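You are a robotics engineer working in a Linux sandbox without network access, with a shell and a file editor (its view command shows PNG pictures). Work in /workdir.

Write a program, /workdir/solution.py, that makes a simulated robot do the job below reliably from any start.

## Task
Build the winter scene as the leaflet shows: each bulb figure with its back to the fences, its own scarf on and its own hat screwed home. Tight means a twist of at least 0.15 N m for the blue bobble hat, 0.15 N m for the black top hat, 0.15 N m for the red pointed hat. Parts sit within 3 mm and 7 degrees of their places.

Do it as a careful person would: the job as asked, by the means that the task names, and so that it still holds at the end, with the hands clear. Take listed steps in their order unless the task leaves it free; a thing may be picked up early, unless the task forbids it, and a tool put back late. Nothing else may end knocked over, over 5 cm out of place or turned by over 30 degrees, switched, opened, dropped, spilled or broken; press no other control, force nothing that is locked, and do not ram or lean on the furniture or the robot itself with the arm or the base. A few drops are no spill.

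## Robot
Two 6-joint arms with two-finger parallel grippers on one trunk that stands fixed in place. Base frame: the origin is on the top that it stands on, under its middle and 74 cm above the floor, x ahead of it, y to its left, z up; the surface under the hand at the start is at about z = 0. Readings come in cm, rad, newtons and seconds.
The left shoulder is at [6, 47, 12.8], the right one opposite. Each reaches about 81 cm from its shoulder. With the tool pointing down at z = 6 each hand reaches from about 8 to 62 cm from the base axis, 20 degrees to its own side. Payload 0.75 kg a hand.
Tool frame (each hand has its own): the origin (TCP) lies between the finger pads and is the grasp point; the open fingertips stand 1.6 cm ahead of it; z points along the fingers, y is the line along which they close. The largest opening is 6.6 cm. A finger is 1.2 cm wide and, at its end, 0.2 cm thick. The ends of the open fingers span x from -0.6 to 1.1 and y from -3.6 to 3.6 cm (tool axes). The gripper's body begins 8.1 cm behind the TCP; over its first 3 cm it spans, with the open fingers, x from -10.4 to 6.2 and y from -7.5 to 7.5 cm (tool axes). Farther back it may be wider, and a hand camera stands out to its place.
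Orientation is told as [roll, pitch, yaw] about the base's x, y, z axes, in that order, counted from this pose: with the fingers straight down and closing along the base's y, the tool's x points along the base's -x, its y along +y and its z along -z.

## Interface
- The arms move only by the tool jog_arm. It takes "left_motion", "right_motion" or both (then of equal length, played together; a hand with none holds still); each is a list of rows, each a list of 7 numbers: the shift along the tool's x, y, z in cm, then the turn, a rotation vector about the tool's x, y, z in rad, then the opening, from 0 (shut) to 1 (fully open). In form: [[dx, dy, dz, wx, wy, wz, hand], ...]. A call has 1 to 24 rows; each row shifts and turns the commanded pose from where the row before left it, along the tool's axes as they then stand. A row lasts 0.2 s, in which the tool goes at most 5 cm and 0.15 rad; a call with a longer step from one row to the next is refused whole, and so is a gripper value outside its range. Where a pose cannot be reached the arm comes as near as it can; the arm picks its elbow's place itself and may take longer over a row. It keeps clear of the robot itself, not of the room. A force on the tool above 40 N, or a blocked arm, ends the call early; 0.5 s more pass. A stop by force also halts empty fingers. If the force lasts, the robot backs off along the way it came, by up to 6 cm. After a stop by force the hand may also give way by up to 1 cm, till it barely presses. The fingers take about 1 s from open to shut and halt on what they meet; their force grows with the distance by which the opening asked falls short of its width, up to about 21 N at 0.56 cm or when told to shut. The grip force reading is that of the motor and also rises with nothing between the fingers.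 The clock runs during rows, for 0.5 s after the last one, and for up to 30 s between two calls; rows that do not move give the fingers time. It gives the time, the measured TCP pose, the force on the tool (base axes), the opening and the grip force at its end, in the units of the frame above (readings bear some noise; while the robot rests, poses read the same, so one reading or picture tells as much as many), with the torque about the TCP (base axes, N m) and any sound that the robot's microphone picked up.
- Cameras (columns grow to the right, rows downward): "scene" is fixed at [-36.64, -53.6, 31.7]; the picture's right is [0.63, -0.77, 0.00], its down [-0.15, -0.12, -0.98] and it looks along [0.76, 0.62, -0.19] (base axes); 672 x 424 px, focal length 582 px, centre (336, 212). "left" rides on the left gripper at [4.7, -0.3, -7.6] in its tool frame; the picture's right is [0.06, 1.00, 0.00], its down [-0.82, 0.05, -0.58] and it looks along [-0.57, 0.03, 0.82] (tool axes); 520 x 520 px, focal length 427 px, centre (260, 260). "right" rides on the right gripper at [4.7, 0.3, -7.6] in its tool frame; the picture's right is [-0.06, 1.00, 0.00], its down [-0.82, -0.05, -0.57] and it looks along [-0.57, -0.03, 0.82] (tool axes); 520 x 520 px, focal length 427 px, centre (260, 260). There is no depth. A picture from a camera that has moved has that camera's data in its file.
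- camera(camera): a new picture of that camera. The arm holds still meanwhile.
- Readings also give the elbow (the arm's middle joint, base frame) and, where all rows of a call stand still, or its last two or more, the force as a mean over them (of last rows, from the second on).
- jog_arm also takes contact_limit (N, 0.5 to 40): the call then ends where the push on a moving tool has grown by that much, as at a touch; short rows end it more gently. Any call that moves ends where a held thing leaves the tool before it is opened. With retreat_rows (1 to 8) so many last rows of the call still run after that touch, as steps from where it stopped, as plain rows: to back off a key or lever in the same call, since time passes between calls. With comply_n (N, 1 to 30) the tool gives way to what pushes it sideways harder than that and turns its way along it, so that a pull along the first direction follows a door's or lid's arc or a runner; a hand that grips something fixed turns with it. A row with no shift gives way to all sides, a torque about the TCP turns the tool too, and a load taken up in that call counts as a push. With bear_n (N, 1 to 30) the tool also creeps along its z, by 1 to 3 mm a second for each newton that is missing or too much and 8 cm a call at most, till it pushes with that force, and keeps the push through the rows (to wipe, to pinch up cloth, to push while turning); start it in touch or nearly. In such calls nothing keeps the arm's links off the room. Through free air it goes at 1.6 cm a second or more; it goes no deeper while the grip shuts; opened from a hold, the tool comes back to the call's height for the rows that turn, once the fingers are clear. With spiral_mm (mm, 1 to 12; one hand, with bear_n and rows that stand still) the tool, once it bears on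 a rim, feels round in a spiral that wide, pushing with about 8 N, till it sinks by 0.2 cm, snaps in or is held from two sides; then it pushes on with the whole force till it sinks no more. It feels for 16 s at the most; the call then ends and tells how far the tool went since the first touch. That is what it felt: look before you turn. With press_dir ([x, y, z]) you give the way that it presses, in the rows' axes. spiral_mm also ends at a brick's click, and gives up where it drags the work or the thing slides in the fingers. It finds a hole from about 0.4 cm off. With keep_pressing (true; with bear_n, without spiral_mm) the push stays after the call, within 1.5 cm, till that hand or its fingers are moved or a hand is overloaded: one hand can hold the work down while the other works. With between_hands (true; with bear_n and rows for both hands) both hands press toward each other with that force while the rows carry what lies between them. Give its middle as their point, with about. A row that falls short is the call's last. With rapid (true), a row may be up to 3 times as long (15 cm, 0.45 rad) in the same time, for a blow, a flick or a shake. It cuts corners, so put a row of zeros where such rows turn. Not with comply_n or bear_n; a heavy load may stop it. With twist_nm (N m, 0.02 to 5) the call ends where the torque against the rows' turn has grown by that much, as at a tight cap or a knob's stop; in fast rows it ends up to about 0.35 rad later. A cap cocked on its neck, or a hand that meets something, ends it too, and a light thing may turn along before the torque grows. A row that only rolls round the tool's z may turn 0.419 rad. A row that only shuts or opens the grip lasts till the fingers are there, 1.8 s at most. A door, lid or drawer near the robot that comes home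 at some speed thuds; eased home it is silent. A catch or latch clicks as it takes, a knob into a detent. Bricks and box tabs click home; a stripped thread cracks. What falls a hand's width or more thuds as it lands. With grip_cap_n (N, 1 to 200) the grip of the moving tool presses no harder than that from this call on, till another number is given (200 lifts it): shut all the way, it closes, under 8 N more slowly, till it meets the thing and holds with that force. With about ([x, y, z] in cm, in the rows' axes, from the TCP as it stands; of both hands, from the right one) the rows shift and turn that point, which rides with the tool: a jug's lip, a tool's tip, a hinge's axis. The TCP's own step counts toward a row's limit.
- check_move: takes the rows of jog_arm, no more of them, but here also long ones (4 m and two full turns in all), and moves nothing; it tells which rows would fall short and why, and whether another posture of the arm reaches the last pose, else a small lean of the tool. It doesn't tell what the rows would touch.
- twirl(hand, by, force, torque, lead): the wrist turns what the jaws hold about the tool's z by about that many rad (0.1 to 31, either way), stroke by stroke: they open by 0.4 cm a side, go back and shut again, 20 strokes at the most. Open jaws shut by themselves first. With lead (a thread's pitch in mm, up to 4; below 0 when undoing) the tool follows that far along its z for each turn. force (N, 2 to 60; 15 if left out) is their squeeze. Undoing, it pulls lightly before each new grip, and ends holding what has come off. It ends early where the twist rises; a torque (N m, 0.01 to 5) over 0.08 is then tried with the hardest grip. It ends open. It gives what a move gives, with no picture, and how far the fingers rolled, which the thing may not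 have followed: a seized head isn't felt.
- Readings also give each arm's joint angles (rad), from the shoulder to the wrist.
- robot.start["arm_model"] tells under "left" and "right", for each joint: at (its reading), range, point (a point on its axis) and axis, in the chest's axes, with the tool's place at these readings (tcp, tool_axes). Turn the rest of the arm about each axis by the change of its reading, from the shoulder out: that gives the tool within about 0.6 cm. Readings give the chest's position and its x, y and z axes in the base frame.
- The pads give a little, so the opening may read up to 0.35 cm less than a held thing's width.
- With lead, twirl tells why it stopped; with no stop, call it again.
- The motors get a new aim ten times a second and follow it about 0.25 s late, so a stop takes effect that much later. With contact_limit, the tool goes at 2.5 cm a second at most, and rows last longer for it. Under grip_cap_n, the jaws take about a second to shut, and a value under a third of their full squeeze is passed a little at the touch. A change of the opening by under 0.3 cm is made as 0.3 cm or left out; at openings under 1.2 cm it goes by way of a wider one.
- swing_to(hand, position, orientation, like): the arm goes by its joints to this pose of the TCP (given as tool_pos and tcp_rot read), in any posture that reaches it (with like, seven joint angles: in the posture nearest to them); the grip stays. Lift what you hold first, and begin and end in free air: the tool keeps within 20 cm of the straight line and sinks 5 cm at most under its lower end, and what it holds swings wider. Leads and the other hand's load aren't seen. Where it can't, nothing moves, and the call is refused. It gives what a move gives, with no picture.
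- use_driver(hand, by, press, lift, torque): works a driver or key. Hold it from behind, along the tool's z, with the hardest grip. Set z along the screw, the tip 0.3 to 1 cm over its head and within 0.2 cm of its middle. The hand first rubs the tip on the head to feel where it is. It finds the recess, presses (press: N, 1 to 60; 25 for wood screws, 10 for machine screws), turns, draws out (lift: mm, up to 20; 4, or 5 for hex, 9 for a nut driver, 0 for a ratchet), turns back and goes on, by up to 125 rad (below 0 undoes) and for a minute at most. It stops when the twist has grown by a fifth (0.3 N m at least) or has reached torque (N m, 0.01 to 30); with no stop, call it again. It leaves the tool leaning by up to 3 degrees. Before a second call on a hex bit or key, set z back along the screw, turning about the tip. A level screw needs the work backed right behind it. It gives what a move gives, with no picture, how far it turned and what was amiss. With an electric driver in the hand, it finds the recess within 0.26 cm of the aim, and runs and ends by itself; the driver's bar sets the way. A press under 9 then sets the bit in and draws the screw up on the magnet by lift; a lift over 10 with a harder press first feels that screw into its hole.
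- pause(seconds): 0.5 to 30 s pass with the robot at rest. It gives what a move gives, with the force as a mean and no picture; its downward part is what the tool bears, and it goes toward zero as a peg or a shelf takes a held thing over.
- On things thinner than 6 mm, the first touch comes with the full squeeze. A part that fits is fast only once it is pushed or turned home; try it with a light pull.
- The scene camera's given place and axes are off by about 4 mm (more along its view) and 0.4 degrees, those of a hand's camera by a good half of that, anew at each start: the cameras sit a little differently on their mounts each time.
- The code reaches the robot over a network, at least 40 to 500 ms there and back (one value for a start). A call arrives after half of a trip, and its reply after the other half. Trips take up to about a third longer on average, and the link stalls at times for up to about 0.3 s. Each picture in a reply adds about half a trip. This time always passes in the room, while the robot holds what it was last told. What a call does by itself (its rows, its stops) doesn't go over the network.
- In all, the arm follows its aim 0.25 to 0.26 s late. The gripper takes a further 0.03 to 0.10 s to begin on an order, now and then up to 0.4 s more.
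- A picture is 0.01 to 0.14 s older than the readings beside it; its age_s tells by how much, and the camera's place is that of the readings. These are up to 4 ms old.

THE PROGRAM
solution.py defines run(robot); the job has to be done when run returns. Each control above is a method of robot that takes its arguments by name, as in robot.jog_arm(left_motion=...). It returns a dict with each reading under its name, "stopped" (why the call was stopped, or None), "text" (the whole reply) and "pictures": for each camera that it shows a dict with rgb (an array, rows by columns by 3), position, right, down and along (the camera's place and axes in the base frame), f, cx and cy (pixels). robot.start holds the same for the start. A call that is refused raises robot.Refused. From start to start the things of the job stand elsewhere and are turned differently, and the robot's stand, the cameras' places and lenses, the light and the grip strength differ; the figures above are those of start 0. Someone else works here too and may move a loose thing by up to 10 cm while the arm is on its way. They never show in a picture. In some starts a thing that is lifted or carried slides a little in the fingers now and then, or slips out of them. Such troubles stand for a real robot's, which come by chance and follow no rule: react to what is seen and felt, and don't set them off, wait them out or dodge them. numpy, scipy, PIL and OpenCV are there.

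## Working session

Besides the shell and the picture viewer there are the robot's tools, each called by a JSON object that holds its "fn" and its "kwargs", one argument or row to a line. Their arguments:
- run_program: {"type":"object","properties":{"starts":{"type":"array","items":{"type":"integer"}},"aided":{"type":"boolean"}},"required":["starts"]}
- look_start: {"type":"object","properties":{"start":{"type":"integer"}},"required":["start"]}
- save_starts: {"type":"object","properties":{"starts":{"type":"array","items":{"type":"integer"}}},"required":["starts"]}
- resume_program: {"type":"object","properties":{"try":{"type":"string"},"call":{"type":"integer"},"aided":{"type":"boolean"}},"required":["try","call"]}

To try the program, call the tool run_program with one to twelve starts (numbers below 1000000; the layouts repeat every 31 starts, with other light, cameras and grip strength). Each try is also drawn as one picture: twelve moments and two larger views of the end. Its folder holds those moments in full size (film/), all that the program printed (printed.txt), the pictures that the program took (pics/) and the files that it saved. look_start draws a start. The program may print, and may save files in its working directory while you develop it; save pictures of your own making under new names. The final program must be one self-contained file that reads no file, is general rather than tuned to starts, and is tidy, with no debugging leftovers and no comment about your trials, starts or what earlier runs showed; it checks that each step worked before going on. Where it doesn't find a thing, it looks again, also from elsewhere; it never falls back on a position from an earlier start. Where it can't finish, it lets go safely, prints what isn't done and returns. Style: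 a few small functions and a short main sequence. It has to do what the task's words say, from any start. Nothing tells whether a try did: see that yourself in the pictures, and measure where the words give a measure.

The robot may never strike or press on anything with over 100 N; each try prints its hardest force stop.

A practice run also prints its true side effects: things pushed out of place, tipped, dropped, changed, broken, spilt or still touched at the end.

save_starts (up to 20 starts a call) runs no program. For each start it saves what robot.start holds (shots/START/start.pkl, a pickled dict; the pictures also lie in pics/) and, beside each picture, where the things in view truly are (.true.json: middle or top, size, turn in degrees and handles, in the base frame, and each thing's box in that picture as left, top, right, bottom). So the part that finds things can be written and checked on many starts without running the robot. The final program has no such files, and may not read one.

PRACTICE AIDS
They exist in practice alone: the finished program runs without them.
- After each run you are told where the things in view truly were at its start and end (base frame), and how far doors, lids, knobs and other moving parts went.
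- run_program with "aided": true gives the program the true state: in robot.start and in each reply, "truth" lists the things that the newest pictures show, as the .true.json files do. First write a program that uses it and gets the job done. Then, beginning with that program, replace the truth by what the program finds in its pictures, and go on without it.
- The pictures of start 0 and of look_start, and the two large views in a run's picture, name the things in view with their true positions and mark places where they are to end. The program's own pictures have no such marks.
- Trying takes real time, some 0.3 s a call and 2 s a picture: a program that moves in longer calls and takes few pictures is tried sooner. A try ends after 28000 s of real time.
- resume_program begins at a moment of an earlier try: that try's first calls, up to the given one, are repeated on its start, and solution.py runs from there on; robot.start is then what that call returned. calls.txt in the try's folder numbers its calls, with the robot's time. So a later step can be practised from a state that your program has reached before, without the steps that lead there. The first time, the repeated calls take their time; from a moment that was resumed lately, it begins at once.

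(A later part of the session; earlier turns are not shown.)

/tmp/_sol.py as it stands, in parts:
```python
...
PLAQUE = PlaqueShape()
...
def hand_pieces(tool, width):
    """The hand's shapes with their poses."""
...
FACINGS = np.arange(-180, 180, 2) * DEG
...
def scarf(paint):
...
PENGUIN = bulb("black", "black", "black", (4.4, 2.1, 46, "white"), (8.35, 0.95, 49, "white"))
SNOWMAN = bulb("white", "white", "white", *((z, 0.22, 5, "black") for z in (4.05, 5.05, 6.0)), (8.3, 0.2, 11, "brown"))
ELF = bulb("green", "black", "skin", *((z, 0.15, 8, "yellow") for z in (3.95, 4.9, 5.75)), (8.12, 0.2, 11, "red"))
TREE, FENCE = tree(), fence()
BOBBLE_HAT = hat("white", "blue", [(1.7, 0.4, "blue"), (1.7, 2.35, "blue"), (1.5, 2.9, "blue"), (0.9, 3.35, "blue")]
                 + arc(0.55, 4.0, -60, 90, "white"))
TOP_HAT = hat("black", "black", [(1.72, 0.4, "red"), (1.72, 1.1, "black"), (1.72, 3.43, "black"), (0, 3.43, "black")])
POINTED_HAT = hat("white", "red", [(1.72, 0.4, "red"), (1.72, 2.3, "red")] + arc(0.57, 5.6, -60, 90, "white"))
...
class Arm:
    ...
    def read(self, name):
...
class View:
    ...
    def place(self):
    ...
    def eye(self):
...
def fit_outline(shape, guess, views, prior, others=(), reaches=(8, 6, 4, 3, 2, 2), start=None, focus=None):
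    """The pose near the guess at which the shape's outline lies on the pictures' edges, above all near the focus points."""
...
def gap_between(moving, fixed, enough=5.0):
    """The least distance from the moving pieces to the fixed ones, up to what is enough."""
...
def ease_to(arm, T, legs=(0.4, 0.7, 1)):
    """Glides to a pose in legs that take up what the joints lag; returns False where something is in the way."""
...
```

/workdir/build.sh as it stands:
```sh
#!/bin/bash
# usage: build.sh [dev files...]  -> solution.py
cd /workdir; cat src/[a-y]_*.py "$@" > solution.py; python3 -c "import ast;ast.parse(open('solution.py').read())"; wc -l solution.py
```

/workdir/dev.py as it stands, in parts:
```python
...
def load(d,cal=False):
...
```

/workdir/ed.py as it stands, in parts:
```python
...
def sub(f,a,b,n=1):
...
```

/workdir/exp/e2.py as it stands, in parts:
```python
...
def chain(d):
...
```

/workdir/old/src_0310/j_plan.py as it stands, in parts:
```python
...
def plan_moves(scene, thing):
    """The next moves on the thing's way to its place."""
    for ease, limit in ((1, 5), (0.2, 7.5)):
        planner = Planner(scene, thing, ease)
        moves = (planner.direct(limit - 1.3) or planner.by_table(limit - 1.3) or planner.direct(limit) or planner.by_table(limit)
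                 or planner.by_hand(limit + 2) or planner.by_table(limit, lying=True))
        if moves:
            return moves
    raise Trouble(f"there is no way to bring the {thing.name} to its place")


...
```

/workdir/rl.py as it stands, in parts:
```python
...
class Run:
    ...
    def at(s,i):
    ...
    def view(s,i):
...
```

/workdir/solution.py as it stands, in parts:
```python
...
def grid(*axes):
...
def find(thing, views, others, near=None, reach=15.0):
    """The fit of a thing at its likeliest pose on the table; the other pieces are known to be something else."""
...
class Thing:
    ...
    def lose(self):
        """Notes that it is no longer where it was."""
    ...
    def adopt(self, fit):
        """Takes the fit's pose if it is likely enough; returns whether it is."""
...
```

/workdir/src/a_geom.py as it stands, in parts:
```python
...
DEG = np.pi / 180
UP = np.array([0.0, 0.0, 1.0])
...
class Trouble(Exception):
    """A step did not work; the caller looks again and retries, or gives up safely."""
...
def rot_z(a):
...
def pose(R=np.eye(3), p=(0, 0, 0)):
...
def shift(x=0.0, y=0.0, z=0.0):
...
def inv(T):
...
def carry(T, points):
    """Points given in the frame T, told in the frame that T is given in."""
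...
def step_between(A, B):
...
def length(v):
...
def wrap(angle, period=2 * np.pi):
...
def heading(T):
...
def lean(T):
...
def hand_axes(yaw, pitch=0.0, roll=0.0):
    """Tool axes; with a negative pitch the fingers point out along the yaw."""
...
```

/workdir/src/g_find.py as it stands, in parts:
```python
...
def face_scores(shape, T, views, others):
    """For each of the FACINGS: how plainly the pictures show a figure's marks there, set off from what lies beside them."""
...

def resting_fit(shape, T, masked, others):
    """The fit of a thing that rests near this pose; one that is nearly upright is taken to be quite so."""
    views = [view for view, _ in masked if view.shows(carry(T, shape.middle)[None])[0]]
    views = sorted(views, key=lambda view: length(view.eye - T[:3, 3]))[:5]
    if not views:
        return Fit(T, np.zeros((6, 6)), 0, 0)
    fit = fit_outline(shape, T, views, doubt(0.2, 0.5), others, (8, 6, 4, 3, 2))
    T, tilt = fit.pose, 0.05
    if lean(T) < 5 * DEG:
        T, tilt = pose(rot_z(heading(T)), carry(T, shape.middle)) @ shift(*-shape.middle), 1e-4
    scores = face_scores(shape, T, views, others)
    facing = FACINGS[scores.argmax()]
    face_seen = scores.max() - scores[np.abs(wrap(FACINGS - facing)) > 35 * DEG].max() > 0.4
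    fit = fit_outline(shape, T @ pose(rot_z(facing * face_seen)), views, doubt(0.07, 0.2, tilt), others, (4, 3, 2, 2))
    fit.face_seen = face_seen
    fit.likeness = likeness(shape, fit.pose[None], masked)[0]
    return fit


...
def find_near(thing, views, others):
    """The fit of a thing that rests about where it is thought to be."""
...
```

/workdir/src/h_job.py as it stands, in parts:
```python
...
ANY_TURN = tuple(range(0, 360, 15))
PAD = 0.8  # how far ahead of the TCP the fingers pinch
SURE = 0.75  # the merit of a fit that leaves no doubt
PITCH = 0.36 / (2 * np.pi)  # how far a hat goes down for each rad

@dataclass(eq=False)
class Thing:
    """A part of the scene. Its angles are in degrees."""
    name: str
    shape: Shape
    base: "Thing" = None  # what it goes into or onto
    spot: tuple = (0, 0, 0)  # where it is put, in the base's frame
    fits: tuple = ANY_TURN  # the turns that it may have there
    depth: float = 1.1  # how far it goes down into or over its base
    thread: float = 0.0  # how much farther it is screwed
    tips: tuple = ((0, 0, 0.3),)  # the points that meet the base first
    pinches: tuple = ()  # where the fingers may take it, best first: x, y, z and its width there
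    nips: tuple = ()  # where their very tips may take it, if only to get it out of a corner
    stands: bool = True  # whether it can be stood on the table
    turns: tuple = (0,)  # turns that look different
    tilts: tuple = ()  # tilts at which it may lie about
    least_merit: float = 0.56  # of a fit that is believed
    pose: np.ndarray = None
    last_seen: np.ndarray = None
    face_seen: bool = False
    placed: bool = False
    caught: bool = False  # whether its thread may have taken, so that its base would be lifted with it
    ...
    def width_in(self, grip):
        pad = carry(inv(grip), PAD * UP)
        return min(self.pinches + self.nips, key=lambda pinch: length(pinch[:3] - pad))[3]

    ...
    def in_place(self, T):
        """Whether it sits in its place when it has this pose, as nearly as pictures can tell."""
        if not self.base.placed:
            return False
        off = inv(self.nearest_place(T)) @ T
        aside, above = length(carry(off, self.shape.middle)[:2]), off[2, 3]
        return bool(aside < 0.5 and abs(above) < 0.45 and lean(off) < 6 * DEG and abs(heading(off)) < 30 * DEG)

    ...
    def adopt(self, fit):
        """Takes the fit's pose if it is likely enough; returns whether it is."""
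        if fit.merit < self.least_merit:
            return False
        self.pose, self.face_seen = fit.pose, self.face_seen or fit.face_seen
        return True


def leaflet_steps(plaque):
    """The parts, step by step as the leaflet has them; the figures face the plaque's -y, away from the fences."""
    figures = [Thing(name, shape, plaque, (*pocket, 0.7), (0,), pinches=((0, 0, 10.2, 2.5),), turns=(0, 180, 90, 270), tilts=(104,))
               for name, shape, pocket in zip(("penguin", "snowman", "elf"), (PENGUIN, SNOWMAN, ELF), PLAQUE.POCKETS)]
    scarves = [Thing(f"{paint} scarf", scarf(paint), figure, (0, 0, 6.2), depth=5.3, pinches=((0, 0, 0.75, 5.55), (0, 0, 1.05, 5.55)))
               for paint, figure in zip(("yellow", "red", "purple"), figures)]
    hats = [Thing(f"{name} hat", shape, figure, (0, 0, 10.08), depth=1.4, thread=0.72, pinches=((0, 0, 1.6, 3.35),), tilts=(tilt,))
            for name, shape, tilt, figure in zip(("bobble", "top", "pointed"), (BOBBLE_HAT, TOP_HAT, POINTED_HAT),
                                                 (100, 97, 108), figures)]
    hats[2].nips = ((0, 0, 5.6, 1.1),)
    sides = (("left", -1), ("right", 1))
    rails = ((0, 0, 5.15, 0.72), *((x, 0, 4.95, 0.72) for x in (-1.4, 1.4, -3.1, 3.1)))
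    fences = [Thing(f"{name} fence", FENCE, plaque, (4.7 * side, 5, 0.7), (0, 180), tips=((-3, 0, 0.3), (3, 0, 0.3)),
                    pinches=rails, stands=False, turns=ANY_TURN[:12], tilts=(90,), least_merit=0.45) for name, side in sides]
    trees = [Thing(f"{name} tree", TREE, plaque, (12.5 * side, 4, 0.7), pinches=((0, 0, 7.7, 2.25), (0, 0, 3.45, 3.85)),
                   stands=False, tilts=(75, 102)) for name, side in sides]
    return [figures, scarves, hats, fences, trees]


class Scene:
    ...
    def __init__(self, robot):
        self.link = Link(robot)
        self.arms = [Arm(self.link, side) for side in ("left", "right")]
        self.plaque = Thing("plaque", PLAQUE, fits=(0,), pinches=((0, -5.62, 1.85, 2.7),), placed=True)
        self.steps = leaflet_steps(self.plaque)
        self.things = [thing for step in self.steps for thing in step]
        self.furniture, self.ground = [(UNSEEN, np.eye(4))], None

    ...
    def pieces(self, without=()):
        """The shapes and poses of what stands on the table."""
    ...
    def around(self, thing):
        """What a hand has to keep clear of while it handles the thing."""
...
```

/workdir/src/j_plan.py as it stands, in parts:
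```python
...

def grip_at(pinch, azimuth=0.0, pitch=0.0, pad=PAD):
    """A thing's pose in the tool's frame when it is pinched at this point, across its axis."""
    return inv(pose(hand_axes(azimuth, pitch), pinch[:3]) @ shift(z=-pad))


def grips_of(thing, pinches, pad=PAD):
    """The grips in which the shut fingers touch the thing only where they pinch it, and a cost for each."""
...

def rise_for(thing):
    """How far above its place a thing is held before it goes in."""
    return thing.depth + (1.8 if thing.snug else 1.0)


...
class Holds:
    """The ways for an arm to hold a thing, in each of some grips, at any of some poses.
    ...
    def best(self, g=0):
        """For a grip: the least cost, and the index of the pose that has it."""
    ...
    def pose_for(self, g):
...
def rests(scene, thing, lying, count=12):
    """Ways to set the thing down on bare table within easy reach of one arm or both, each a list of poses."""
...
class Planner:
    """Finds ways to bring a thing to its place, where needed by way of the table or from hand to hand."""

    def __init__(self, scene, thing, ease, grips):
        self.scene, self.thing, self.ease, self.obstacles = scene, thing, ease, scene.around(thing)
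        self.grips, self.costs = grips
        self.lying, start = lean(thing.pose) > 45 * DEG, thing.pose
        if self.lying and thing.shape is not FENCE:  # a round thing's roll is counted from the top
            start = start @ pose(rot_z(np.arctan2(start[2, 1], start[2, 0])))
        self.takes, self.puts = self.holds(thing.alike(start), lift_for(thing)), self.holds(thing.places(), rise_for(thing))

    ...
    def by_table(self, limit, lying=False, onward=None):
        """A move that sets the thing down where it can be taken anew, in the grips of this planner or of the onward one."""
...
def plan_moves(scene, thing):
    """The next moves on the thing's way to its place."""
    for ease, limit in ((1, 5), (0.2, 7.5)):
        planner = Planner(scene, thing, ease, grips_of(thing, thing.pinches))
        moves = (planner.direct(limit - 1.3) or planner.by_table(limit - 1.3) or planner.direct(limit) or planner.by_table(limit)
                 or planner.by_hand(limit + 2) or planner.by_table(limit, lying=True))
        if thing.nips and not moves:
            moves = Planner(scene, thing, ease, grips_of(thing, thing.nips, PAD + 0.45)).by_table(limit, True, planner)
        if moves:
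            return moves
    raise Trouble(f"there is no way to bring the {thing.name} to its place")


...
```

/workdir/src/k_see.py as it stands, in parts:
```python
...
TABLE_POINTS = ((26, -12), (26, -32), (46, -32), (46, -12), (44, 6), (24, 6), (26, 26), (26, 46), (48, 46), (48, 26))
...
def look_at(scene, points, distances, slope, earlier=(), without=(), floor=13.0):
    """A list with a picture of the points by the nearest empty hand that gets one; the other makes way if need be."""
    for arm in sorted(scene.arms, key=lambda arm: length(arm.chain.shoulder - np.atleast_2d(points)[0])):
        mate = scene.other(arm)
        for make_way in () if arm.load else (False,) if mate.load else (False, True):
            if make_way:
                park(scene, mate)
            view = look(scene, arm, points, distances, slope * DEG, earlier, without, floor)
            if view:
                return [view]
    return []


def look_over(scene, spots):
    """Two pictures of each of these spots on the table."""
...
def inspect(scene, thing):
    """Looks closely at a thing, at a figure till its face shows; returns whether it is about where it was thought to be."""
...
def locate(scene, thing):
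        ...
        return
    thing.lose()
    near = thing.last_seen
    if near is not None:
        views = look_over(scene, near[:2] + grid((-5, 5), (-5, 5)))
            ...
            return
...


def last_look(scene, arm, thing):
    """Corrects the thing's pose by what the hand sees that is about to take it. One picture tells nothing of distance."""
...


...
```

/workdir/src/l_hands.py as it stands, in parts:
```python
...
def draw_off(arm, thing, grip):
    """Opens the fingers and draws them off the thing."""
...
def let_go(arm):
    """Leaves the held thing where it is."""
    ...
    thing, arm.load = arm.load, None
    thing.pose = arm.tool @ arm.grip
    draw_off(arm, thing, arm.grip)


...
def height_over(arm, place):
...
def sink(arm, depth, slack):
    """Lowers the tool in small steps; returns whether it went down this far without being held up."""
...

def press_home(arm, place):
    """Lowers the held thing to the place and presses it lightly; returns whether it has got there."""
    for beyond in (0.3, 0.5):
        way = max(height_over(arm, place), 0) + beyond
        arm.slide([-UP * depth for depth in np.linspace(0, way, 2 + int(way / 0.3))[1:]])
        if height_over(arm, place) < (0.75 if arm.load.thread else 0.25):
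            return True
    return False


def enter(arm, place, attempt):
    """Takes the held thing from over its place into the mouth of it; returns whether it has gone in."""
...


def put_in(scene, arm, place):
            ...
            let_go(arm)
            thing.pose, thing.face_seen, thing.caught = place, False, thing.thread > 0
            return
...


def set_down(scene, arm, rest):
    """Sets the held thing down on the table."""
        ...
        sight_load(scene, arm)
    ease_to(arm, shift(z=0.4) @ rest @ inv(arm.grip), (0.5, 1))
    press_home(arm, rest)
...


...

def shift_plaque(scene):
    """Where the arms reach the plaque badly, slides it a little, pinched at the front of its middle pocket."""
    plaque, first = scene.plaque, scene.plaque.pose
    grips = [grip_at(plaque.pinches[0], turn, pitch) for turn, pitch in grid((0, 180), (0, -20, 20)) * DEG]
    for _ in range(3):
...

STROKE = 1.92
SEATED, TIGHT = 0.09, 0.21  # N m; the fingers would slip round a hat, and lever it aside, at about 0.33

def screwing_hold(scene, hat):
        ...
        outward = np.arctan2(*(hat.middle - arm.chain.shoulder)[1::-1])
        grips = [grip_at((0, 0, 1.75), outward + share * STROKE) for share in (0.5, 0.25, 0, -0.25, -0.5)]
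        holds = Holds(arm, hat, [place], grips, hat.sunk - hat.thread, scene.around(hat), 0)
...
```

```bash
cd /workdir && python3 - <<'E'
from ed import sub
f='src/h_job.py'
sub(f,'''PAD = 0.8  # how far ahead of the TCP the fingers pinch
''','''PAD = 0.8  # how far ahead of the TCP the fingers meet a thing
''')
sub(f,'''@dataclass(eq=False)
class Thing:''','''@dataclass(frozen=True)
class Pinch:
    """A place where the fingers may take a thing, across its axis."""
    point: tuple
    width: float
    firm: bool = True  # if not, it only serves to get the thing out of a corner
    pad: float = PAD

    def grip(self, azimuth=0.0, pitch=0.0):
        """The thing's pose in the tool's frame."""
        return inv(pose(hand_axes(azimuth, pitch), self.point) @ shift(z=-self.pad))


@dataclass(eq=False)
class Thing:''')
sub(f,'''    pinches: tuple = ()  # where the fingers may take it, best first: x, y, z and its width there
    nips: tuple = ()  # where their very tips may take it, if only to get it out of a corner
''','''    pinches: tuple = ()  # best first
''')
sub(f,"min(self.pinches + self.nips, key=lambda pinch: length(pinch[:3] - pad))[3]","min(self.pinches, key=lambda pinch: length(pinch.point - pad)).width")
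s=open(f).read();a=s.index('    figures = [Thing(');b=s.index('    return [figures, scarves')
s=s[:a]+'''    cap, ball = Pinch((0, 0, 10.2), 2.5), Pinch((0, 0, 4.4), 6.0, False)
    figures = [Thing(name, shape, plaque, (*pocket, 0.7), (0,), pinches=(cap, ball), turns=(0, 180, 90, 270), tilts=(104,))
               for name, shape, pocket in zip(("penguin", "snowman", "elf"), (PENGUIN, SNOWMAN, ELF), PLAQUE.POCKETS)]
    rims = Pinch((0, 0, 0.75), 5.55), Pinch((0, 0, 1.05), 5.55)
    scarves = [Thing(f"{paint} scarf", scarf(paint), figure, (0, 0, 6.2), depth=5.3, pinches=rims)
               for paint, figure in zip(("yellow", "red", "purple"), figures)]
    crown, bobble = Pinch((0, 0, 1.6), 3.35), Pinch((0, 0, 5.6), 1.1, False, 1.25)
    kinds = (("bobble", BOBBLE_HAT, (crown,), 100), ("top", TOP_HAT, (crown,), 97), ("pointed", POINTED_HAT, (crown, bobble), 108))
    hats = [Thing(f"{name} hat", shape, figure, (0, 0, 10.08), depth=1.4, thread=0.72, pinches=pinches, tilts=(tilt,))
            for (name, shape, pinches, tilt), figure in zip(kinds, figures)]
    sides = (("left", -1), ("right", 1))
    rails = Pinch((0, 0, 5.15), 0.72), *(Pinch((x, 0, 4.95), 0.72) for x in (-1.4, 1.4, -3.1, 3.1))
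    fences = [Thing(f"{name} fence", FENCE, plaque, (4.7 * side, 5, 0.7), (0, 180), tips=((-3, 0, 0.3), (3, 0, 0.3)),
                    pinches=rails, stands=False, turns=ANY_TURN[:12], tilts=(90,), least_merit=0.45) for name, side in sides]
    tiers = Pinch((0, 0, 7.7), 2.25), Pinch((0, 0, 3.45), 3.85)
    trees = [Thing(f"{name} tree", TREE, plaque, (12.5 * side, 4, 0.7), pinches=tiers, stands=False, tilts=(75, 102))
             for name, side in sides]
'''+s[b:];open(f,'w').write(s)
sub(f,"pinches=((0, -5.62, 1.85, 2.7),)","pinches=(Pinch((0, -5.62, 1.85), 2.7),)")
sub(f,'''        self.pose, self.face_seen = fit.pose, self.face_seen or fit.face_seen
''','''        self.face_seen = fit.face_seen or self.face_seen and length(step_between(self.pose, fit.pose)[:3]) < 30 * DEG
        self.pose = fit.pose
''')
sub(f,'''        return bool(aside < 0.5 and abs(above) < 0.45 and lean(off) < 6 * DEG and abs(heading(off)) < 30 * DEG)''',
'''        upright = lean(off) < (5 if self.snug else 6) * DEG
        return bool(aside < 0.5 and abs(above) < 0.45 and upright and abs(heading(off)) < 30 * DEG)''')
f='src/j_plan.py'
s=open(f).read();a=s.index('def grip_at(');b=s.index('def rise_for')
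s=s[:a]+'''def grips_of(thing, firm):
    """The grips in which the shut fingers touch the thing only where they pinch it, and a cost for each."""
    grips, costs = [], []
    pinches = [pinch for pinch in thing.pinches if pinch.firm == firm]
    for (rank, pinch), pitch in itertools.product(enumerate(pinches), np.arange(-140, 141, 10) * DEG):
        fingers = hand_pieces(inv(pinch.grip(0, pitch)), pinch.width + 0.4)
        if gap_between(fingers, [(thing.shape, np.eye(4))], 1) > 0:
            for turn in ANY_TURN if thing.shape.marks else (0,):
                grips.append(pinch.grip(turn * DEG, pitch))
                costs.append(abs(pitch) + 0.3 * rank)
    return np.array(grips), np.array(costs)


'''+s[b:];open(f,'w').write(s)
sub(f,"def __init__(self, scene, thing, ease, grips):","def __init__(self, scene, thing, ease, firm=True):")
sub(f,"self.grips, self.costs = grips\n","self.grips, self.costs = grips_of(thing, firm)\n")
sub(f,"Planner(scene, thing, ease, grips_of(thing, thing.pinches))","Planner(scene, thing, ease)")
sub(f,'''        if thing.nips and not moves:
            moves = Planner(scene, thing, ease, grips_of(thing, thing.nips, PAD + 0.45)).by_table(limit, True, planner)
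''','''        if not (moves or thing.pinches[-1].firm):
            makeshift = Planner(scene, thing, ease, False)
            moves = makeshift.by_table(limit, False, planner) or makeshift.by_table(limit, True, planner)
''')
f='src/l_hands.py'
sub(f,"grip_at(plaque.pinches[0], turn, pitch)","plaque.pinches[0].grip(turn, pitch)")
sub(f,"grips = [grip_at((0, 0, 1.75), outward + share * STROKE) for share","grips = [SCREWING.grip(outward + share * STROKE) for share")
sub(f,"STROKE = 1.92\n","SCREWING, STROKE = Pinch((0, 0, 1.75), 3.35), 1.92\n")
sub(f,'''    thing.pose = arm.tool @ arm.grip
    draw_off(arm, thing, arm.grip)''','''    thing.pose, thing.face_seen = arm.tool @ arm.grip, False
    draw_off(arm, thing, arm.grip)''')
sub(f,"thing.pose, thing.face_seen, thing.caught = place, False, thing.thread > 0","thing.pose, thing.caught = place, thing.thread > 0")
s=open(f).read();a=s.index('def press_home(');b=s.index('def enter(')
s=s[:a]+'''def press_home(arm, place):
    """Lowers the held thing till it bears lightly on something; returns whether it has got to the place."""
    sink(arm, height_over(arm, place) + 0.4, 0.5)
    return height_over(arm, place) < (0.75 if arm.load.thread else 0.3)


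'''+s[b:]
a=s.index('    ease_to(arm, shift(z=0.4) @ rest');b=s.index('def shift_plaque(')
s=s[:a]+'''    rest = rest @ pose(rot_z(heading(inv(rest) @ arm.tool @ arm.grip)))
    if not ease_to(arm, shift(z=0.4) @ rest @ inv(arm.grip), (0.5, 1)):
        raise Trouble(f"the {arm.load.name} does not get down to the table")
    press_home(arm, rest)
    let_go(arm)


def put_away(scene, arm):
    """Sets down what the arm holds wherever there is room for it, or else where it is."""
    thing = arm.load
    thing.pose = arm.tool @ arm.grip
    ways = (Holds(arm, thing, ends, [arm.grip], 2.6, scene.around(thing), 0.2)
            for lying in (not thing.stands, thing.stands) for ends in rests(scene, thing, lying))
    for holds in itertools.islice((holds for holds in ways if holds.best()[0] < np.inf), 3):
        with suppress(Trouble):
            set_down(scene, arm, holds.pose_for(0))
        if not arm.load:
            return
    sink(arm, 30, 0.8)
    let_go(arm)


'''+s[b:];open(f,'w').write(s)
f='src/g_find.py'
sub(f,'''    facing = FACINGS[scores.argmax()]
    face_seen = scores.max() - scores[np.abs(wrap(FACINGS - facing)) > 35 * DEG].max() > 0.4
    fit = fit_outline(shape, T @ pose(rot_z(facing * face_seen)), views,''','''    facing, face_seen = facing_from(face_scores(shape, T, views, others))
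    fit = fit_outline(shape, T @ pose(rot_z(facing)), views,''')
sub(f,'''    scores = face_scores(shape, T, views, others)
    facing, face_seen''','''    facing, face_seen''')
sub(f,'''def resting_fit(''','''def facing_from(scores):
    """The turn that brings a figure's front to its marks, and whether they show; if not, the likeliest quarter turn."""
    facing = FACINGS[scores.argmax()]
    if scores.max() - scores[np.abs(wrap(FACINGS - facing)) > 35 * DEG].max() > 0.4:
        return facing, True
    quarters = np.arange(4) * np.pi / 2
    return max(quarters, key=lambda turn: scores[np.abs(wrap(FACINGS - turn)) < 7 * DEG].max() + 0.3 * (turn == 0)), False


def resting_fit(''')
f='src/k_see.py'
sub(f,'''    """A list with a picture of the points by the nearest empty hand that gets one; the other makes way if need be."""
    for arm in sorted(scene.arms, key=lambda arm: length(arm.chain.shoulder - np.atleast_2d(points)[0])):
''','''    """A list with a picture of the points by an empty hand: the nearer one, till it has had its turns."""
    def cost(arm):
        return length(arm.chain.shoulder - np.atleast_2d(points)[0]) + 25 * max(sum(view.arm is arm for view in earlier) - 2, 0)

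    for arm in sorted(scene.arms, key=cost):
''')
E
grep -n "def heading" -A4 src/a_geom.py; grep -n "thing.pose = None" -B1 -A1 src/k_see.py; python3 _c.py >/dev/null; cat > _c.py <<'E'
from rl import *
r=Run('041_start66');th=r.by['elf'];V=[r.view(i) for i in range(75,81)]
for n in range(2,7):
    f=find_near(th,V[:n],r.sc.pieces([th]));print(n,f.merit,f.face_seen,heading(inv(th.pose)@f.pose)/DEG)
r=Run('041_start76');i=[i for i,l in enumerate(r.log) if l['tag']=='advance'][-1];r.at(i);sc=r.sc;th=r.by['penguin'];print(th.middle,th.pose[:3,2])
for k in range(4):
        t=time.time();M=plan_moves(sc,th);m=M[-1];th.pose=m.end
        print('  ',m.arm.side,round(180-lean(m.grip)/DEG),carry(inv(m.grip),PAD*UP),m.end[:3,3],round(lean(m.end)/DEG),m.last,'%.0fs'%(time.time()-t))
        if m.last:break
E
python3 _c.py
```

```text
97:def heading(T):
98-    return np.arctan2(T[1, 0], T[0, 0])
99-
100-
101-def lean(T):
126-            return
127:    thing.pose = None
128-    if not (thing.adopt(find(thing, look_over(scene, TABLE_POINTS), scene.pieces())) and inspect(scene, thing)):
129:        thing.pose = None
130-        raise Trouble(f"the {thing.name} is not found")
2 1.0831782755939354 False 89.59607409792697
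3 1.1396885796483671 False -0.0927056823447175
4 1.1511622984152272 False 90.0667092266971
5 1.165133201696015 False 89.91742066804194
6 1.16343287787348 False 86.34597323003062
[12.45  5.14  2.6 ] [ 0.63  0.74 -0.24]
   left 70 [-0.   0.   4.4] [19.  5.  0.] 0 False 8s
   left 0 [ 0.   0.  10.2] [34.33 20.38  0.68] 0 True 0s
```

```bash
cd /workdir && python3 - <<'E'
f='src/k_see.py'
s=open(f).read();a=s.index('    near = thing.last_seen\n');b=s.index('def last_look(')
s=s[:a]+'''    for near in (None,) if thing.last_seen is None else (thing.last_seen, None):
        views = look_over(scene, TABLE_POINTS if near is None else near[:2] + grid((-5, 5), (-5, 5)))
        if thing.adopt(find(thing, views, scene.pieces(), near, 16)) and inspect(scene, thing):
            return
        thing.lose()
    raise Trouble(f"the {thing.name} is not found")


'''+s[b:];open(f,'w').write(s)
E
timeout 300 python3 _p1.py "[0,12,16,24]" 2>&1 | cut -c1-220; ./build.sh src/z_main.py exp/log.py; python3 -m pyflakes solution.py | grep -v "undefined name 'RESUME\|'patch'" | head
```

```text
Traceback (most recent call last):
  File "/workdir/_p1.py", line 18, in <module>
    s+=' %s%.0f'%(m.arm.side[0],180-lean(m.grip)/DEG)+('@%.1f,%.1f'%(p[0],p[2]) if length(p-th.pinches[0][:3])>.1 else '')+('' if m.last else '>%s%s'%('L'*int(lean(m.end)>1),m.end[:3,3].round()))
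                                                                                            ~~~~~~~~~~~~~^^^^
TypeError: 'Pinch' object is not subscriptable
2370 solution.py
python3.13: No module named pyflakes
```

{"fn": "run_program", "kwargs": {
  "starts": [107,97,40,41,42,48,52,57],
  "aided": true
}}

```text
start 107: the program ran to its end; ended at 2459 s after 1117 calls; force stops 0; side effects: none; picture: runs/042_start107/film.png
truly, at the start (base frame, cm): pale blue plaque middle [25.5, 17.2, 0.9], turned -179.0 degrees; penguin bulb middle [56.8, 47.9, 2.6], turned 72.0 degrees; yellow scarf ring middle [26.0, -25.3, 2.0], turned 90.0 degrees; snowman bulb middle [38.5, 34.9, 6.6], turned 0.0 degrees; red scarf ring middle [26.0, -9.7, 2.0], turned 90.0 degrees; elf bulb middle [57.0, 53.6, 2.6], turned 86.0 degrees; purple scarf ring middle [26.0, -17.5, 2.0], turned 90.0 degrees; wooden fir tree middle [35.6, 49.3, 5.7], turned 86.0 degrees; craft stick fence middle [22.6, 48.5, 4.0], turned -90.0 degrees; wooden fir tree middle [29.5, 34.5, 5.7], turned 90.0 degrees; craft stick fence middle [22.5, 36.5, 4.0], turned -90.0 degrees; blue bobble hat middle [42.9, -11.3, 3.1], turned 164.0 degrees; black top hat middle [45.9, -26.0, 2.3], turned 117.0 degrees; red pointed hat middle [33.9, -9.4, 2.2], turned -160.0 degrees; hat board middle [32.0, -17.5, 0.8], turned -90.0 degrees; figure board middle [31.6, 42.5, 1.2], turned -90.0 degrees
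truly, at the end (base frame, cm): pale blue plaque middle [25.5, 17.3, 0.9], turned -179.0 degrees; penguin bulb middle [34.4, 20.1, 6.5], turned -179.0 degrees; yellow scarf ring middle [34.4, 20.2, 7.4], turned 80.0 degrees; snowman bulb middle [25.4, 20.1, 6.5], turned 178.0 degrees; red scarf ring middle [25.5, 20.1, 7.4], turned -6.0 degrees; elf bulb middle [16.4, 20.0, 6.5], turned 178.0 degrees; purple scarf ring middle [16.5, 19.9, 7.4], turned 0.0 degrees; wooden fir tree middle [13.0, 13.1, 5.6], turned 150.0 degrees; craft stick fence middle [20.8, 12.2, 3.9], turned -180.0 degrees; wooden fir tree middle [38.0, 13.3, 5.6], turned -64.0 degrees; craft stick fence middle [30.2, 12.3, 3.9], turned 1.0 degrees; blue bobble hat middle [34.4, 20.1, 12.4], turned 113.0 degrees; black top hat middle [25.4, 20.1, 11.8], turned -125.0 degrees; red pointed hat middle [16.4, 20.0, 13.2], turned -128.0 degrees; yellow t-shirt middle [38.2, -41.9, 3.1], its own corners (two of the hem, then the upper outer ends) [[39.3, -45.1, 0.9], [40.0, -42.5, 0.1], [46.8, -36.1, 0.1], [28.2, -44.6, 0.2]], the middle of its top edge [36.5, -37.5, 0.2], 21% lying open; figure board middle [31.5, 42.5, 1.2], turned -91.0 degrees

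start 97: the program ran to its end; ended at 2468 s after 1126 calls; force stops 0; side effects: none; picture: runs/042_start97/film.png
truly, at the start (base frame, cm): pale blue plaque middle [33.1, 5.4, 0.9], turned -156.0 degrees; penguin bulb middle [43.8, 34.0, 6.6], turned -89.0 degrees; snowman bulb middle [44.0, 26.5, 6.6], turned 1.0 degrees; red scarf ring middle [31.9, -20.8, 2.0], turned 90.0 degrees; elf bulb middle [59.9, 45.0, 2.6], turned -88.0 degrees; purple scarf ring middle [31.8, -28.6, 2.0], turned 90.0 degrees; wooden fir tree middle [36.4, 38.6, 5.7], turned 85.0 degrees; craft stick fence middle [27.7, 39.7, 4.0], turned -89.0 degrees; wooden fir tree middle [36.7, 30.5, 5.7], turned 24.0 degrees; craft stick fence middle [28.0, 27.7, 4.0], turned -89.0 degrees; blue bobble hat middle [44.8, -30.5, 3.1], turned -92.0 degrees; black top hat middle [40.5, -38.5, 2.5], turned 56.0 degrees; red pointed hat middle [42.4, -18.6, 2.2], turned 21.0 degrees; hat board middle [37.8, -28.6, 0.8], turned -90.0 degrees; figure board middle [36.8, 33.8, 1.2], turned -89.0 degrees; winter scene leaflet middle [62.6, 0.1, 13.3], turned -90.0 degrees
truly, at the end (base frame, cm): pale blue plaque middle [33.0, 5.4, 0.9], turned -156.0 degrees; penguin bulb middle [40.1, 11.6, 6.5], turned -158.0 degrees; yellow scarf ring middle [40.1, 11.6, 7.4], turned -129.0 degrees; snowman bulb middle [31.9, 8.0, 6.5], turned -158.0 degrees; red scarf ring middle [31.9, 7.9, 7.4], turned -77.0 degrees; elf bulb middle [23.7, 4.3, 6.5], turned -158.0 degrees; purple scarf ring middle [23.7, 4.2, 7.4], turned 161.0 degrees; wooden fir tree middle [23.3, -3.3, 5.6], turned 20.0 degrees; craft stick fence middle [30.8, -1.1, 3.9], turned 24.0 degrees; wooden fir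 tree middle [46.1, 6.8, 5.6], turned 57.0 degrees; craft stick fence middle [39.3, 2.8, 3.9], turned 24.0 degrees; blue bobble hat middle [40.1, 11.6, 12.4], turned -4.0 degrees; black top hat middle [31.9, 8.0, 11.8], turned -80.0 degrees; red pointed hat middle [23.7, 4.3, 13.2], turned -143.0 degrees; yellow t-shirt middle [43.2, -51.9, 3.1], its own corners (two of the hem, then the upper outer ends) [[44.3, -55.1, 0.9], [45.0, -52.5, 0.1], [51.8, -46.1, 0.1], [33.2, -54.6, 0.2]], the middle of its top edge [41.5, -47.5, 0.2], 21% lying open; figure board middle [36.8, 33.8, 1.2], turned -89.0 degrees

start 40: the program ran to its end; ended at 2119 s after 1010 calls; force stops 0; side effects: none; picture: runs/042_start40/film.png
truly, at the start (base frame, cm): pale blue plaque middle [25.9, 8.1, 0.9], turned 19.0 degrees; penguin bulb middle [44.0, 37.5, 6.6], turned -90.0 degrees; yellow scarf ring middle [32.6, -30.9, 2.0], turned 91.0 degrees; snowman bulb middle [48.5, 29.3, 6.6], turned 102.0 degrees; red scarf ring middle [32.4, -15.3, 2.0], turned 91.0 degrees; elf bulb middle [44.0, 45.0, 6.6], turned -90.0 degrees; purple scarf ring middle [32.5, -23.1, 2.0], turned 91.0 degrees; wooden fir tree middle [37.1, 41.9, 5.7], turned -103.0 degrees; craft stick fence middle [28.0, 43.5, 4.0], turned -90.0 degrees; wooden fir tree middle [38.4, 27.8, 5.7], turned -130.0 degrees; craft stick fence middle [28.0, 31.5, 4.0], turned -90.0 degrees; blue bobble hat middle [40.1, -33.0, 3.1], turned 161.0 degrees; black top hat middle [50.4, -26.5, 2.5], turned 126.0 degrees; red pointed hat middle [22.8, -10.4, 1.4], turned 29.0 degrees; hat board middle [38.5, -23.0, 0.8], turned -89.0 degrees; figure board middle [37.0, 37.5, 1.2], turned -90.0 degrees
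truly, at the end (base frame, cm): pale blue plaque middle [29.3, 9.9, 0.9], turned 19.0 degrees; penguin bulb middle [21.7, 4.4, 6.5], turned 17.0 degrees; yellow scarf ring middle [21.8, 4.3, 7.4], turned -110.0 degrees; snowman bulb middle [30.3, 7.3, 6.5], turned 17.0 degrees; red scarf ring middle [30.3, 7.3, 7.4], turned 83.0 degrees; elf bulb middle [38.7, 10.2, 6.5], turned 17.0 degrees; purple scarf ring middle [38.7, 10.3, 7.4], turned -88.0 degrees; wooden fir tree middle [39.8, 17.8, 5.6], turned 150.0 degrees; craft stick fence middle [32.1, 16.3, 3.9], turned -161.0 degrees; wooden fir tree middle [16.2, 9.6, 5.6], turned 49.0 degrees; craft stick fence middle [23.3, 13.1, 3.9], turned -162.0 degrees; blue bobble hat middle [21.7, 4.4, 12.4], turned -78.0 degrees; black top hat middle [30.3, 7.3, 11.8], turned -52.0 degrees; red pointed hat middle [38.7, 10.2, 13.2], turned -119.0 degrees; yellow t-shirt middle [43.2, -46.9, 3.1], its own corners (two of the hem, then the upper outer ends) [[44.3, -50.1, 0.9], [45.0, -47.5, 0.1], [51.8, -41.1, 0.1], [33.2, -49.6, 0.2]], the middle of its top edge [41.5, -42.5, 0.2], 21% lying open; figure board middle [36.7, 37.5, 1.2], turned -90.0 degrees

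start 41: the program ran to its end; ended at 1886 s after 927 calls; force stops 3, the hardest at 40 N; side effects: none; picture: runs/042_start41/film.png
truly, at the start (base frame, cm): pale blue plaque middle [29.2, 8.3, 0.9], turned -22.0 degrees; penguin bulb middle [44.2, 37.3, 6.6], turned -98.0 degrees; yellow scarf ring middle [31.0, -30.3, 2.0], turned 90.0 degrees; snowman bulb middle [43.2, 29.9, 6.6], turned -8.0 degrees; red scarf ring middle [31.0, -14.7, 2.0], turned 90.0 degrees; elf bulb middle [45.2, 44.7, 6.6], turned -98.0 degrees; purple scarf ring middle [31.0, -22.5, 2.0], turned 90.0 degrees; wooden fir tree middle [38.0, 46.5, 5.7], turned -150.0 degrees; craft stick fence middle [29.2, 45.4, 4.0], turned -98.0 degrees; wooden fir tree middle [36.7, 32.8, 5.7], turned -113.0 degrees; craft stick fence middle [27.6, 33.5, 4.0], turned -98.0 degrees; blue bobble hat middle [41.9, -15.1, 3.1], turned -77.0 degrees; black top hat middle [46.9, -30.5, 2.5], turned -96.0 degrees; red pointed hat middle [49.5, -16.4, 2.0], turned 46.0 degrees; figure board middle [37.3, 38.2, 1.2], turned -98.0 degrees; hat board middle [37.0, -22.5, 0.8], turned -90.0 degrees
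truly, at the end (base frame, cm): pale blue plaque middle [29.3, 8.3, 0.9], turned -22.0 degrees; penguin bulb middle [19.9, 9.1, 6.5], turned -25.0 degrees; yellow scarf ring middle [19.9, 9.1, 7.4], turned -28.0 degrees; snowman bulb middle [28.2, 5.7, 6.5], turned -25.0 degrees; red scarf ring middle [28.1, 5.6, 7.4], turned -87.0 degrees; elf bulb middle [36.5, 2.2, 6.5], turned -25.0 degrees; purple scarf ring middle [36.4, 2.2, 7.4], turned -87.0 degrees; wooden fir tree middle [38.0, 46.5, 5.7], turned -150.0 degrees; craft stick fence middle [26.8, 14.6, 3.9], turned 158.0 degrees; craft stick fence middle [40.1, 21.8, 0.4], turned 165.0 degrees; blue bobble hat middle [19.9, 9.1, 12.4], turned 48.0 degrees; black top hat middle [28.2, 5.7, 11.8], turned 150.0 degrees; red pointed hat middle [36.5, 2.2, 13.2], turned -154.0 degrees; yellow t-shirt middle [43.2, -46.9, 3.1], its own corners (two of the hem, then the upper outer ends) [[44.3, -50.1, 0.9], [45.0, -47.5, 0.1], [51.8, -41.1, 0.1], [33.2, -49.6, 0.2]], the middle of its top edge [41.5, -42.5, 0.2], 21% lying open; figure board middle [37.3, 38.2, 1.2], turned -98.0 degrees; red tea towel middle [39.2, 63.5, 1.7], its own corners [[39.8, 54.3, 0.8], [22.1, 60.2, 0.9], [58.8, 64.6, 0.1], [38.8, 54.5, 0.1]], 37% lying open

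start 42: the program ran to its end; ended at 2539 s after 1113 calls; force stops 0; side effects: none; picture: runs/042_start42/film.png
truly, at the start (base frame, cm): pale blue plaque middle [28.5, 12.5, 0.9], turned -22.0 degrees; penguin bulb middle [44.0, 42.5, 6.6], turned -90.0 degrees; yellow scarf ring middle [31.0, -25.3, 2.0], turned 90.0 degrees; snowman bulb middle [44.0, 35.0, 6.6], turned 0.0 degrees; red scarf ring middle [31.0, -9.7, 2.0], turned 90.0 degrees; elf bulb middle [44.0, 50.0, 6.6], turned -90.0 degrees; purple scarf ring middle [31.0, -17.5, 2.0], turned 90.0 degrees; wooden fir tree middle [35.0, 50.5, 5.7], turned 90.0 degrees; craft stick fence middle [28.0, 48.5, 4.0], turned -90.0 degrees; wooden fir tree middle [33.2, 32.9, 5.7], turned -122.0 degrees; craft stick fence middle [28.0, 36.5, 4.0], turned -90.0 degrees; blue bobble hat middle [40.5, -15.4, 3.1], turned 124.0 degrees; black top hat middle [49.5, -23.9, 2.5], turned -115.0 degrees; red pointed hat middle [47.2, -6.9, 2.0], turned 156.0 degrees; figure board middle [37.0, 42.5, 1.2], turned -90.0 degrees; hat board middle [37.0, -17.5, 0.8], turned -90.0 degrees
truly, at the end (base frame, cm): pale blue plaque middle [28.6, 12.5, 0.9], turned -23.0 degrees; penguin bulb middle [19.2, 13.3, 6.5], turned -25.0 degrees; yellow scarf ring middle [19.2, 13.3, 7.4], turned -54.0 degrees; snowman bulb middle [27.5, 9.9, 6.5], turned -25.0 degrees; red scarf ring middle [27.6, 10.0, 7.4], turned -7.0 degrees; elf bulb middle [35.8, 6.4, 6.5], turned -24.0 degrees; purple scarf ring middle [35.8, 6.4, 7.4], turned 74.0 degrees; wooden fir tree middle [18.9, 20.7, 5.6], turned 73.0 degrees; craft stick fence middle [34.9, 15.3, 3.9], turned 157.0 degrees; wooden fir tree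 middle [41.6, 11.4, 5.6], turned -44.0 degrees; craft stick fence middle [26.1, 18.7, 3.9], turned -23.0 degrees; blue bobble hat middle [19.2, 13.3, 12.4], turned 70.0 degrees; black top hat middle [27.5, 9.9, 11.8], turned -39.0 degrees; red pointed hat middle [35.8, 6.4, 13.2], turned 45.0 degrees; yellow t-shirt middle [43.2, -41.9, 3.1], its own corners (two of the hem, then the upper outer ends) [[44.3, -45.1, 0.9], [45.0, -42.5, 0.1], [51.8, -36.1, 0.1], [33.2, -44.6, 0.2]], the middle of its top edge [41.5, -37.5, 0.2], 21% lying open; figure board middle [37.1, 42.5, 1.2], turned -90.0 degrees

start 48: the program ran to its end; ended at 2088 s after 967 calls; force stops 0; side effects: none; picture: runs/042_start48/film.png
truly, at the start (base frame, cm): pale blue plaque middle [26.6, 10.1, 0.9], turned -39.0 degrees; penguin bulb middle [44.6, 39.1, 6.6], turned -93.0 degrees; yellow scarf ring middle [31.1, -30.2, 2.0], turned 86.0 degrees; snowman bulb middle [44.3, 31.6, 6.6], turned -3.0 degrees; red scarf ring middle [32.3, -14.7, 2.0], turned 86.0 degrees; elf bulb middle [45.0, 46.6, 6.6], turned -93.0 degrees; purple scarf ring middle [31.7, -22.5, 2.0], turned 86.0 degrees; wooden fir tree middle [36.0, 47.5, 5.7], turned 87.0 degrees; craft stick fence middle [28.9, 45.8, 4.0], turned -93.0 degrees; wooden fir tree middle [35.3, 31.5, 5.7], turned 87.0 degrees; craft stick fence middle [28.4, 33.8, 4.0], turned -93.0 degrees; blue bobble hat middle [42.5, -31.3, 3.1], turned -116.0 degrees; black top hat middle [50.1, -20.9, 2.5], turned -13.0 degrees; red pointed hat middle [39.1, -10.1, 1.7], turned -23.0 degrees; hat board middle [37.7, -22.9, 0.8], turned -94.0 degrees; figure board middle [37.6, 39.4, 1.2], turned -93.0 degrees
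truly, at the end (base frame, cm): pale blue plaque middle [26.6, 10.1, 0.9], turned -40.0 degrees; penguin bulb middle [17.9, 13.7, 6.5], turned -42.0 degrees; yellow scarf ring middle [17.9, 13.7, 7.4], turned 126.0 degrees; snowman bulb middle [24.8, 8.0, 6.5], turned -42.0 degrees; red scarf ring middle [24.8, 8.0, 7.4], turned 108.0 degrees; elf bulb middle [31.6, 2.2, 6.5], turned -39.0 degrees; purple scarf ring middle [31.7, 2.1, 7.4], turned -86.0 degrees; wooden fir tree middle [38.7, 5.2, 5.6], turned 164.0 degrees; craft stick fence middle [33.4, 10.9, 3.9], turned 140.0 degrees; wooden fir tree middle [19.5, 21.2, 5.6], turned 48.0 degrees; craft stick fence middle [26.2, 17.0, 3.9], turned 140.0 degrees; blue bobble hat middle [17.9, 13.7, 12.4], turned -176.0 degrees; black top hat middle [24.8, 8.0, 11.8], turned 123.0 degrees; red pointed hat middle [31.6, 2.2, 13.2], turned -167.0 degrees; yellow t-shirt middle [43.2, -46.9, 3.1], its own corners (two of the hem, then the upper outer ends) [[44.3, -50.1, 0.9], [45.0, -47.5, 0.1], [51.8, -41.1, 0.1], [33.2, -49.6, 0.2]], the middle of its top edge [41.5, -42.5, 0.2], 21% lying open; figure board middle [37.5, 39.4, 1.2], turned -92.0 degrees

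start 52: the program ran to its end; ended at 8 s after 3 calls; force stops 0; side effects: none; picture: runs/042_start52/film.png
truly, at the start (base frame, cm): pale blue plaque middle [26.7, 11.1, 0.9], turned 164.0 degrees; penguin bulb middle [39.0, 42.5, 6.6], turned -90.0 degrees; yellow scarf ring middle [27.4, -24.7, 2.0], turned 93.0 degrees; snowman bulb middle [39.0, 35.0, 6.6], turned 0.0 degrees; red scarf ring middle [26.6, -9.1, 2.0], turned 93.0 degrees; elf bulb middle [39.0, 50.0, 6.6], turned -90.0 degrees; purple scarf ring middle [27.0, -16.9, 2.0], turned 93.0 degrees; wooden fir tree middle [31.6, 46.9, 5.7], turned 59.0 degrees; craft stick fence middle [23.0, 48.5, 4.0], turned -90.0 degrees; wooden fir tree middle [30.0, 34.5, 5.7], turned 90.0 degrees; craft stick fence middle [23.0, 36.5, 4.0], turned -90.0 degrees; blue bobble hat middle [35.4, -18.0, 3.1], turned 152.0 degrees; black top hat middle [44.9, -23.2, 2.5], turned -48.0 degrees; red pointed hat middle [39.9, -6.1, 2.2], turned 10.0 degrees; hat board middle [33.0, -16.6, 0.8], turned -87.0 degrees; winter scene leaflet middle [58.0, 12.5, 13.3], turned -90.0 degrees
truly, at the end (base frame, cm): pale blue plaque middle [26.7, 11.1, 0.9], turned 164.0 degrees; penguin bulb middle [39.0, 42.5, 6.6], turned -90.0 degrees; yellow scarf ring middle [27.4, -24.7, 2.0], turned 93.0 degrees; snowman bulb middle [39.0, 35.0, 6.6], turned 0.0 degrees; red scarf ring middle [26.6, -9.1, 2.0], turned 93.0 degrees; elf bulb middle [39.0, 50.0, 6.6], turned -90.0 degrees; purple scarf ring middle [27.0, -16.9, 2.0], turned 93.0 degrees; wooden fir tree middle [31.6, 46.9, 5.7], turned 59.0 degrees; craft stick fence middle [23.0, 48.5, 4.0], turned -90.0 degrees; wooden fir tree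 middle [30.0, 34.5, 5.7], turned 90.0 degrees; craft stick fence middle [23.0, 36.5, 4.0], turned -90.0 degrees; blue bobble hat middle [35.4, -18.0, 3.1], turned 152.0 degrees; black top hat middle [44.9, -23.2, 2.5], turned -48.0 degrees; red pointed hat middle [39.9, -6.1, 2.2], turned 10.0 degrees; yellow t-shirt middle [38.2, -41.9, 3.1], its own corners (two of the hem, then the upper outer ends) [[39.3, -45.1, 0.9], [40.0, -42.5, 0.1], [46.8, -36.1, 0.1], [28.2, -44.6, 0.2]], the middle of its top edge [36.5, -37.5, 0.2], 21% lying open; winter scene leaflet middle [58.0, 12.5, 13.3], turned -90.0 degrees

start 57: the program ran to its end; ended at 2374 s after 1056 calls; force stops 0; side effects: none; picture: runs/042_start57/film.png
truly, at the start (base frame, cm): pale blue plaque middle [25.9, 8.0, 0.9], turned 135.0 degrees; penguin bulb middle [39.4, 37.9, 6.6], turned -91.0 degrees; yellow scarf ring middle [26.0, -30.3, 2.0], turned 90.0 degrees; snowman bulb middle [39.2, 30.4, 6.6], turned -1.0 degrees; red scarf ring middle [26.0, -14.7, 2.0], turned 90.0 degrees; elf bulb middle [39.6, 45.4, 6.6], turned -91.0 degrees; purple scarf ring middle [26.0, -22.5, 2.0], turned 90.0 degrees; wooden fir tree middle [30.6, 46.1, 5.7], turned 89.0 degrees; craft stick fence middle [23.5, 44.3, 4.0], turned -91.0 degrees; wooden fir tree middle [30.2, 30.1, 5.7], turned 89.0 degrees; craft stick fence middle [23.2, 32.3, 4.0], turned -91.0 degrees; blue bobble hat middle [44.1, -26.5, 3.1], turned 2.0 degrees; black top hat middle [34.6, -23.2, 2.5], turned -137.0 degrees; red pointed hat middle [43.3, -19.1, 2.2], turned -65.0 degrees; hat board middle [32.0, -22.5, 0.8], turned -90.0 degrees; figure board middle [32.4, 38.1, 1.2], turned -91.0 degrees
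truly, at the end (base frame, cm): pale blue plaque middle [25.9, 8.0, 0.9], turned 134.0 degrees; penguin bulb middle [34.2, 3.5, 6.5], turned 132.0 degrees; yellow scarf ring middle [34.2, 3.5, 7.4], turned -67.0 degrees; snowman bulb middle [27.9, 9.9, 6.5], turned 132.0 degrees; red scarf ring middle [27.9, 10.0, 7.4], turned 30.0 degrees; elf bulb middle [21.6, 16.4, 6.5], turned 133.0 degrees; purple scarf ring middle [21.6, 16.3, 7.4], turned 90.0 degrees; wooden fir tree middle [14.3, 14.1, 5.6], turned 43.0 degrees; craft stick fence middle [25.7, 1.1, 3.9], turned 135.0 degrees; wooden fir tree middle [31.8, -3.7, 5.6], turned 108.0 degrees; craft stick fence middle [19.1, 7.8, 3.9], turned -45.0 degrees; blue bobble hat middle [34.2, 3.5, 12.4], turned 151.0 degrees; black top hat middle [27.9, 9.9, 11.8], turned 59.0 degrees; red pointed hat middle [21.6, 16.4, 13.2], turned -5.0 degrees; yellow t-shirt middle [38.2, -46.9, 3.1], its own corners (two of the hem, then the upper outer ends) [[39.3, -50.1, 0.9], [40.0, -47.5, 0.1], [46.8, -41.1, 0.1], [28.2, -49.6, 0.2]], the middle of its top edge [36.5, -42.5, 0.2], 21% lying open; figure board middle [32.3, 38.1, 1.2], turned -91.0 degrees
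```

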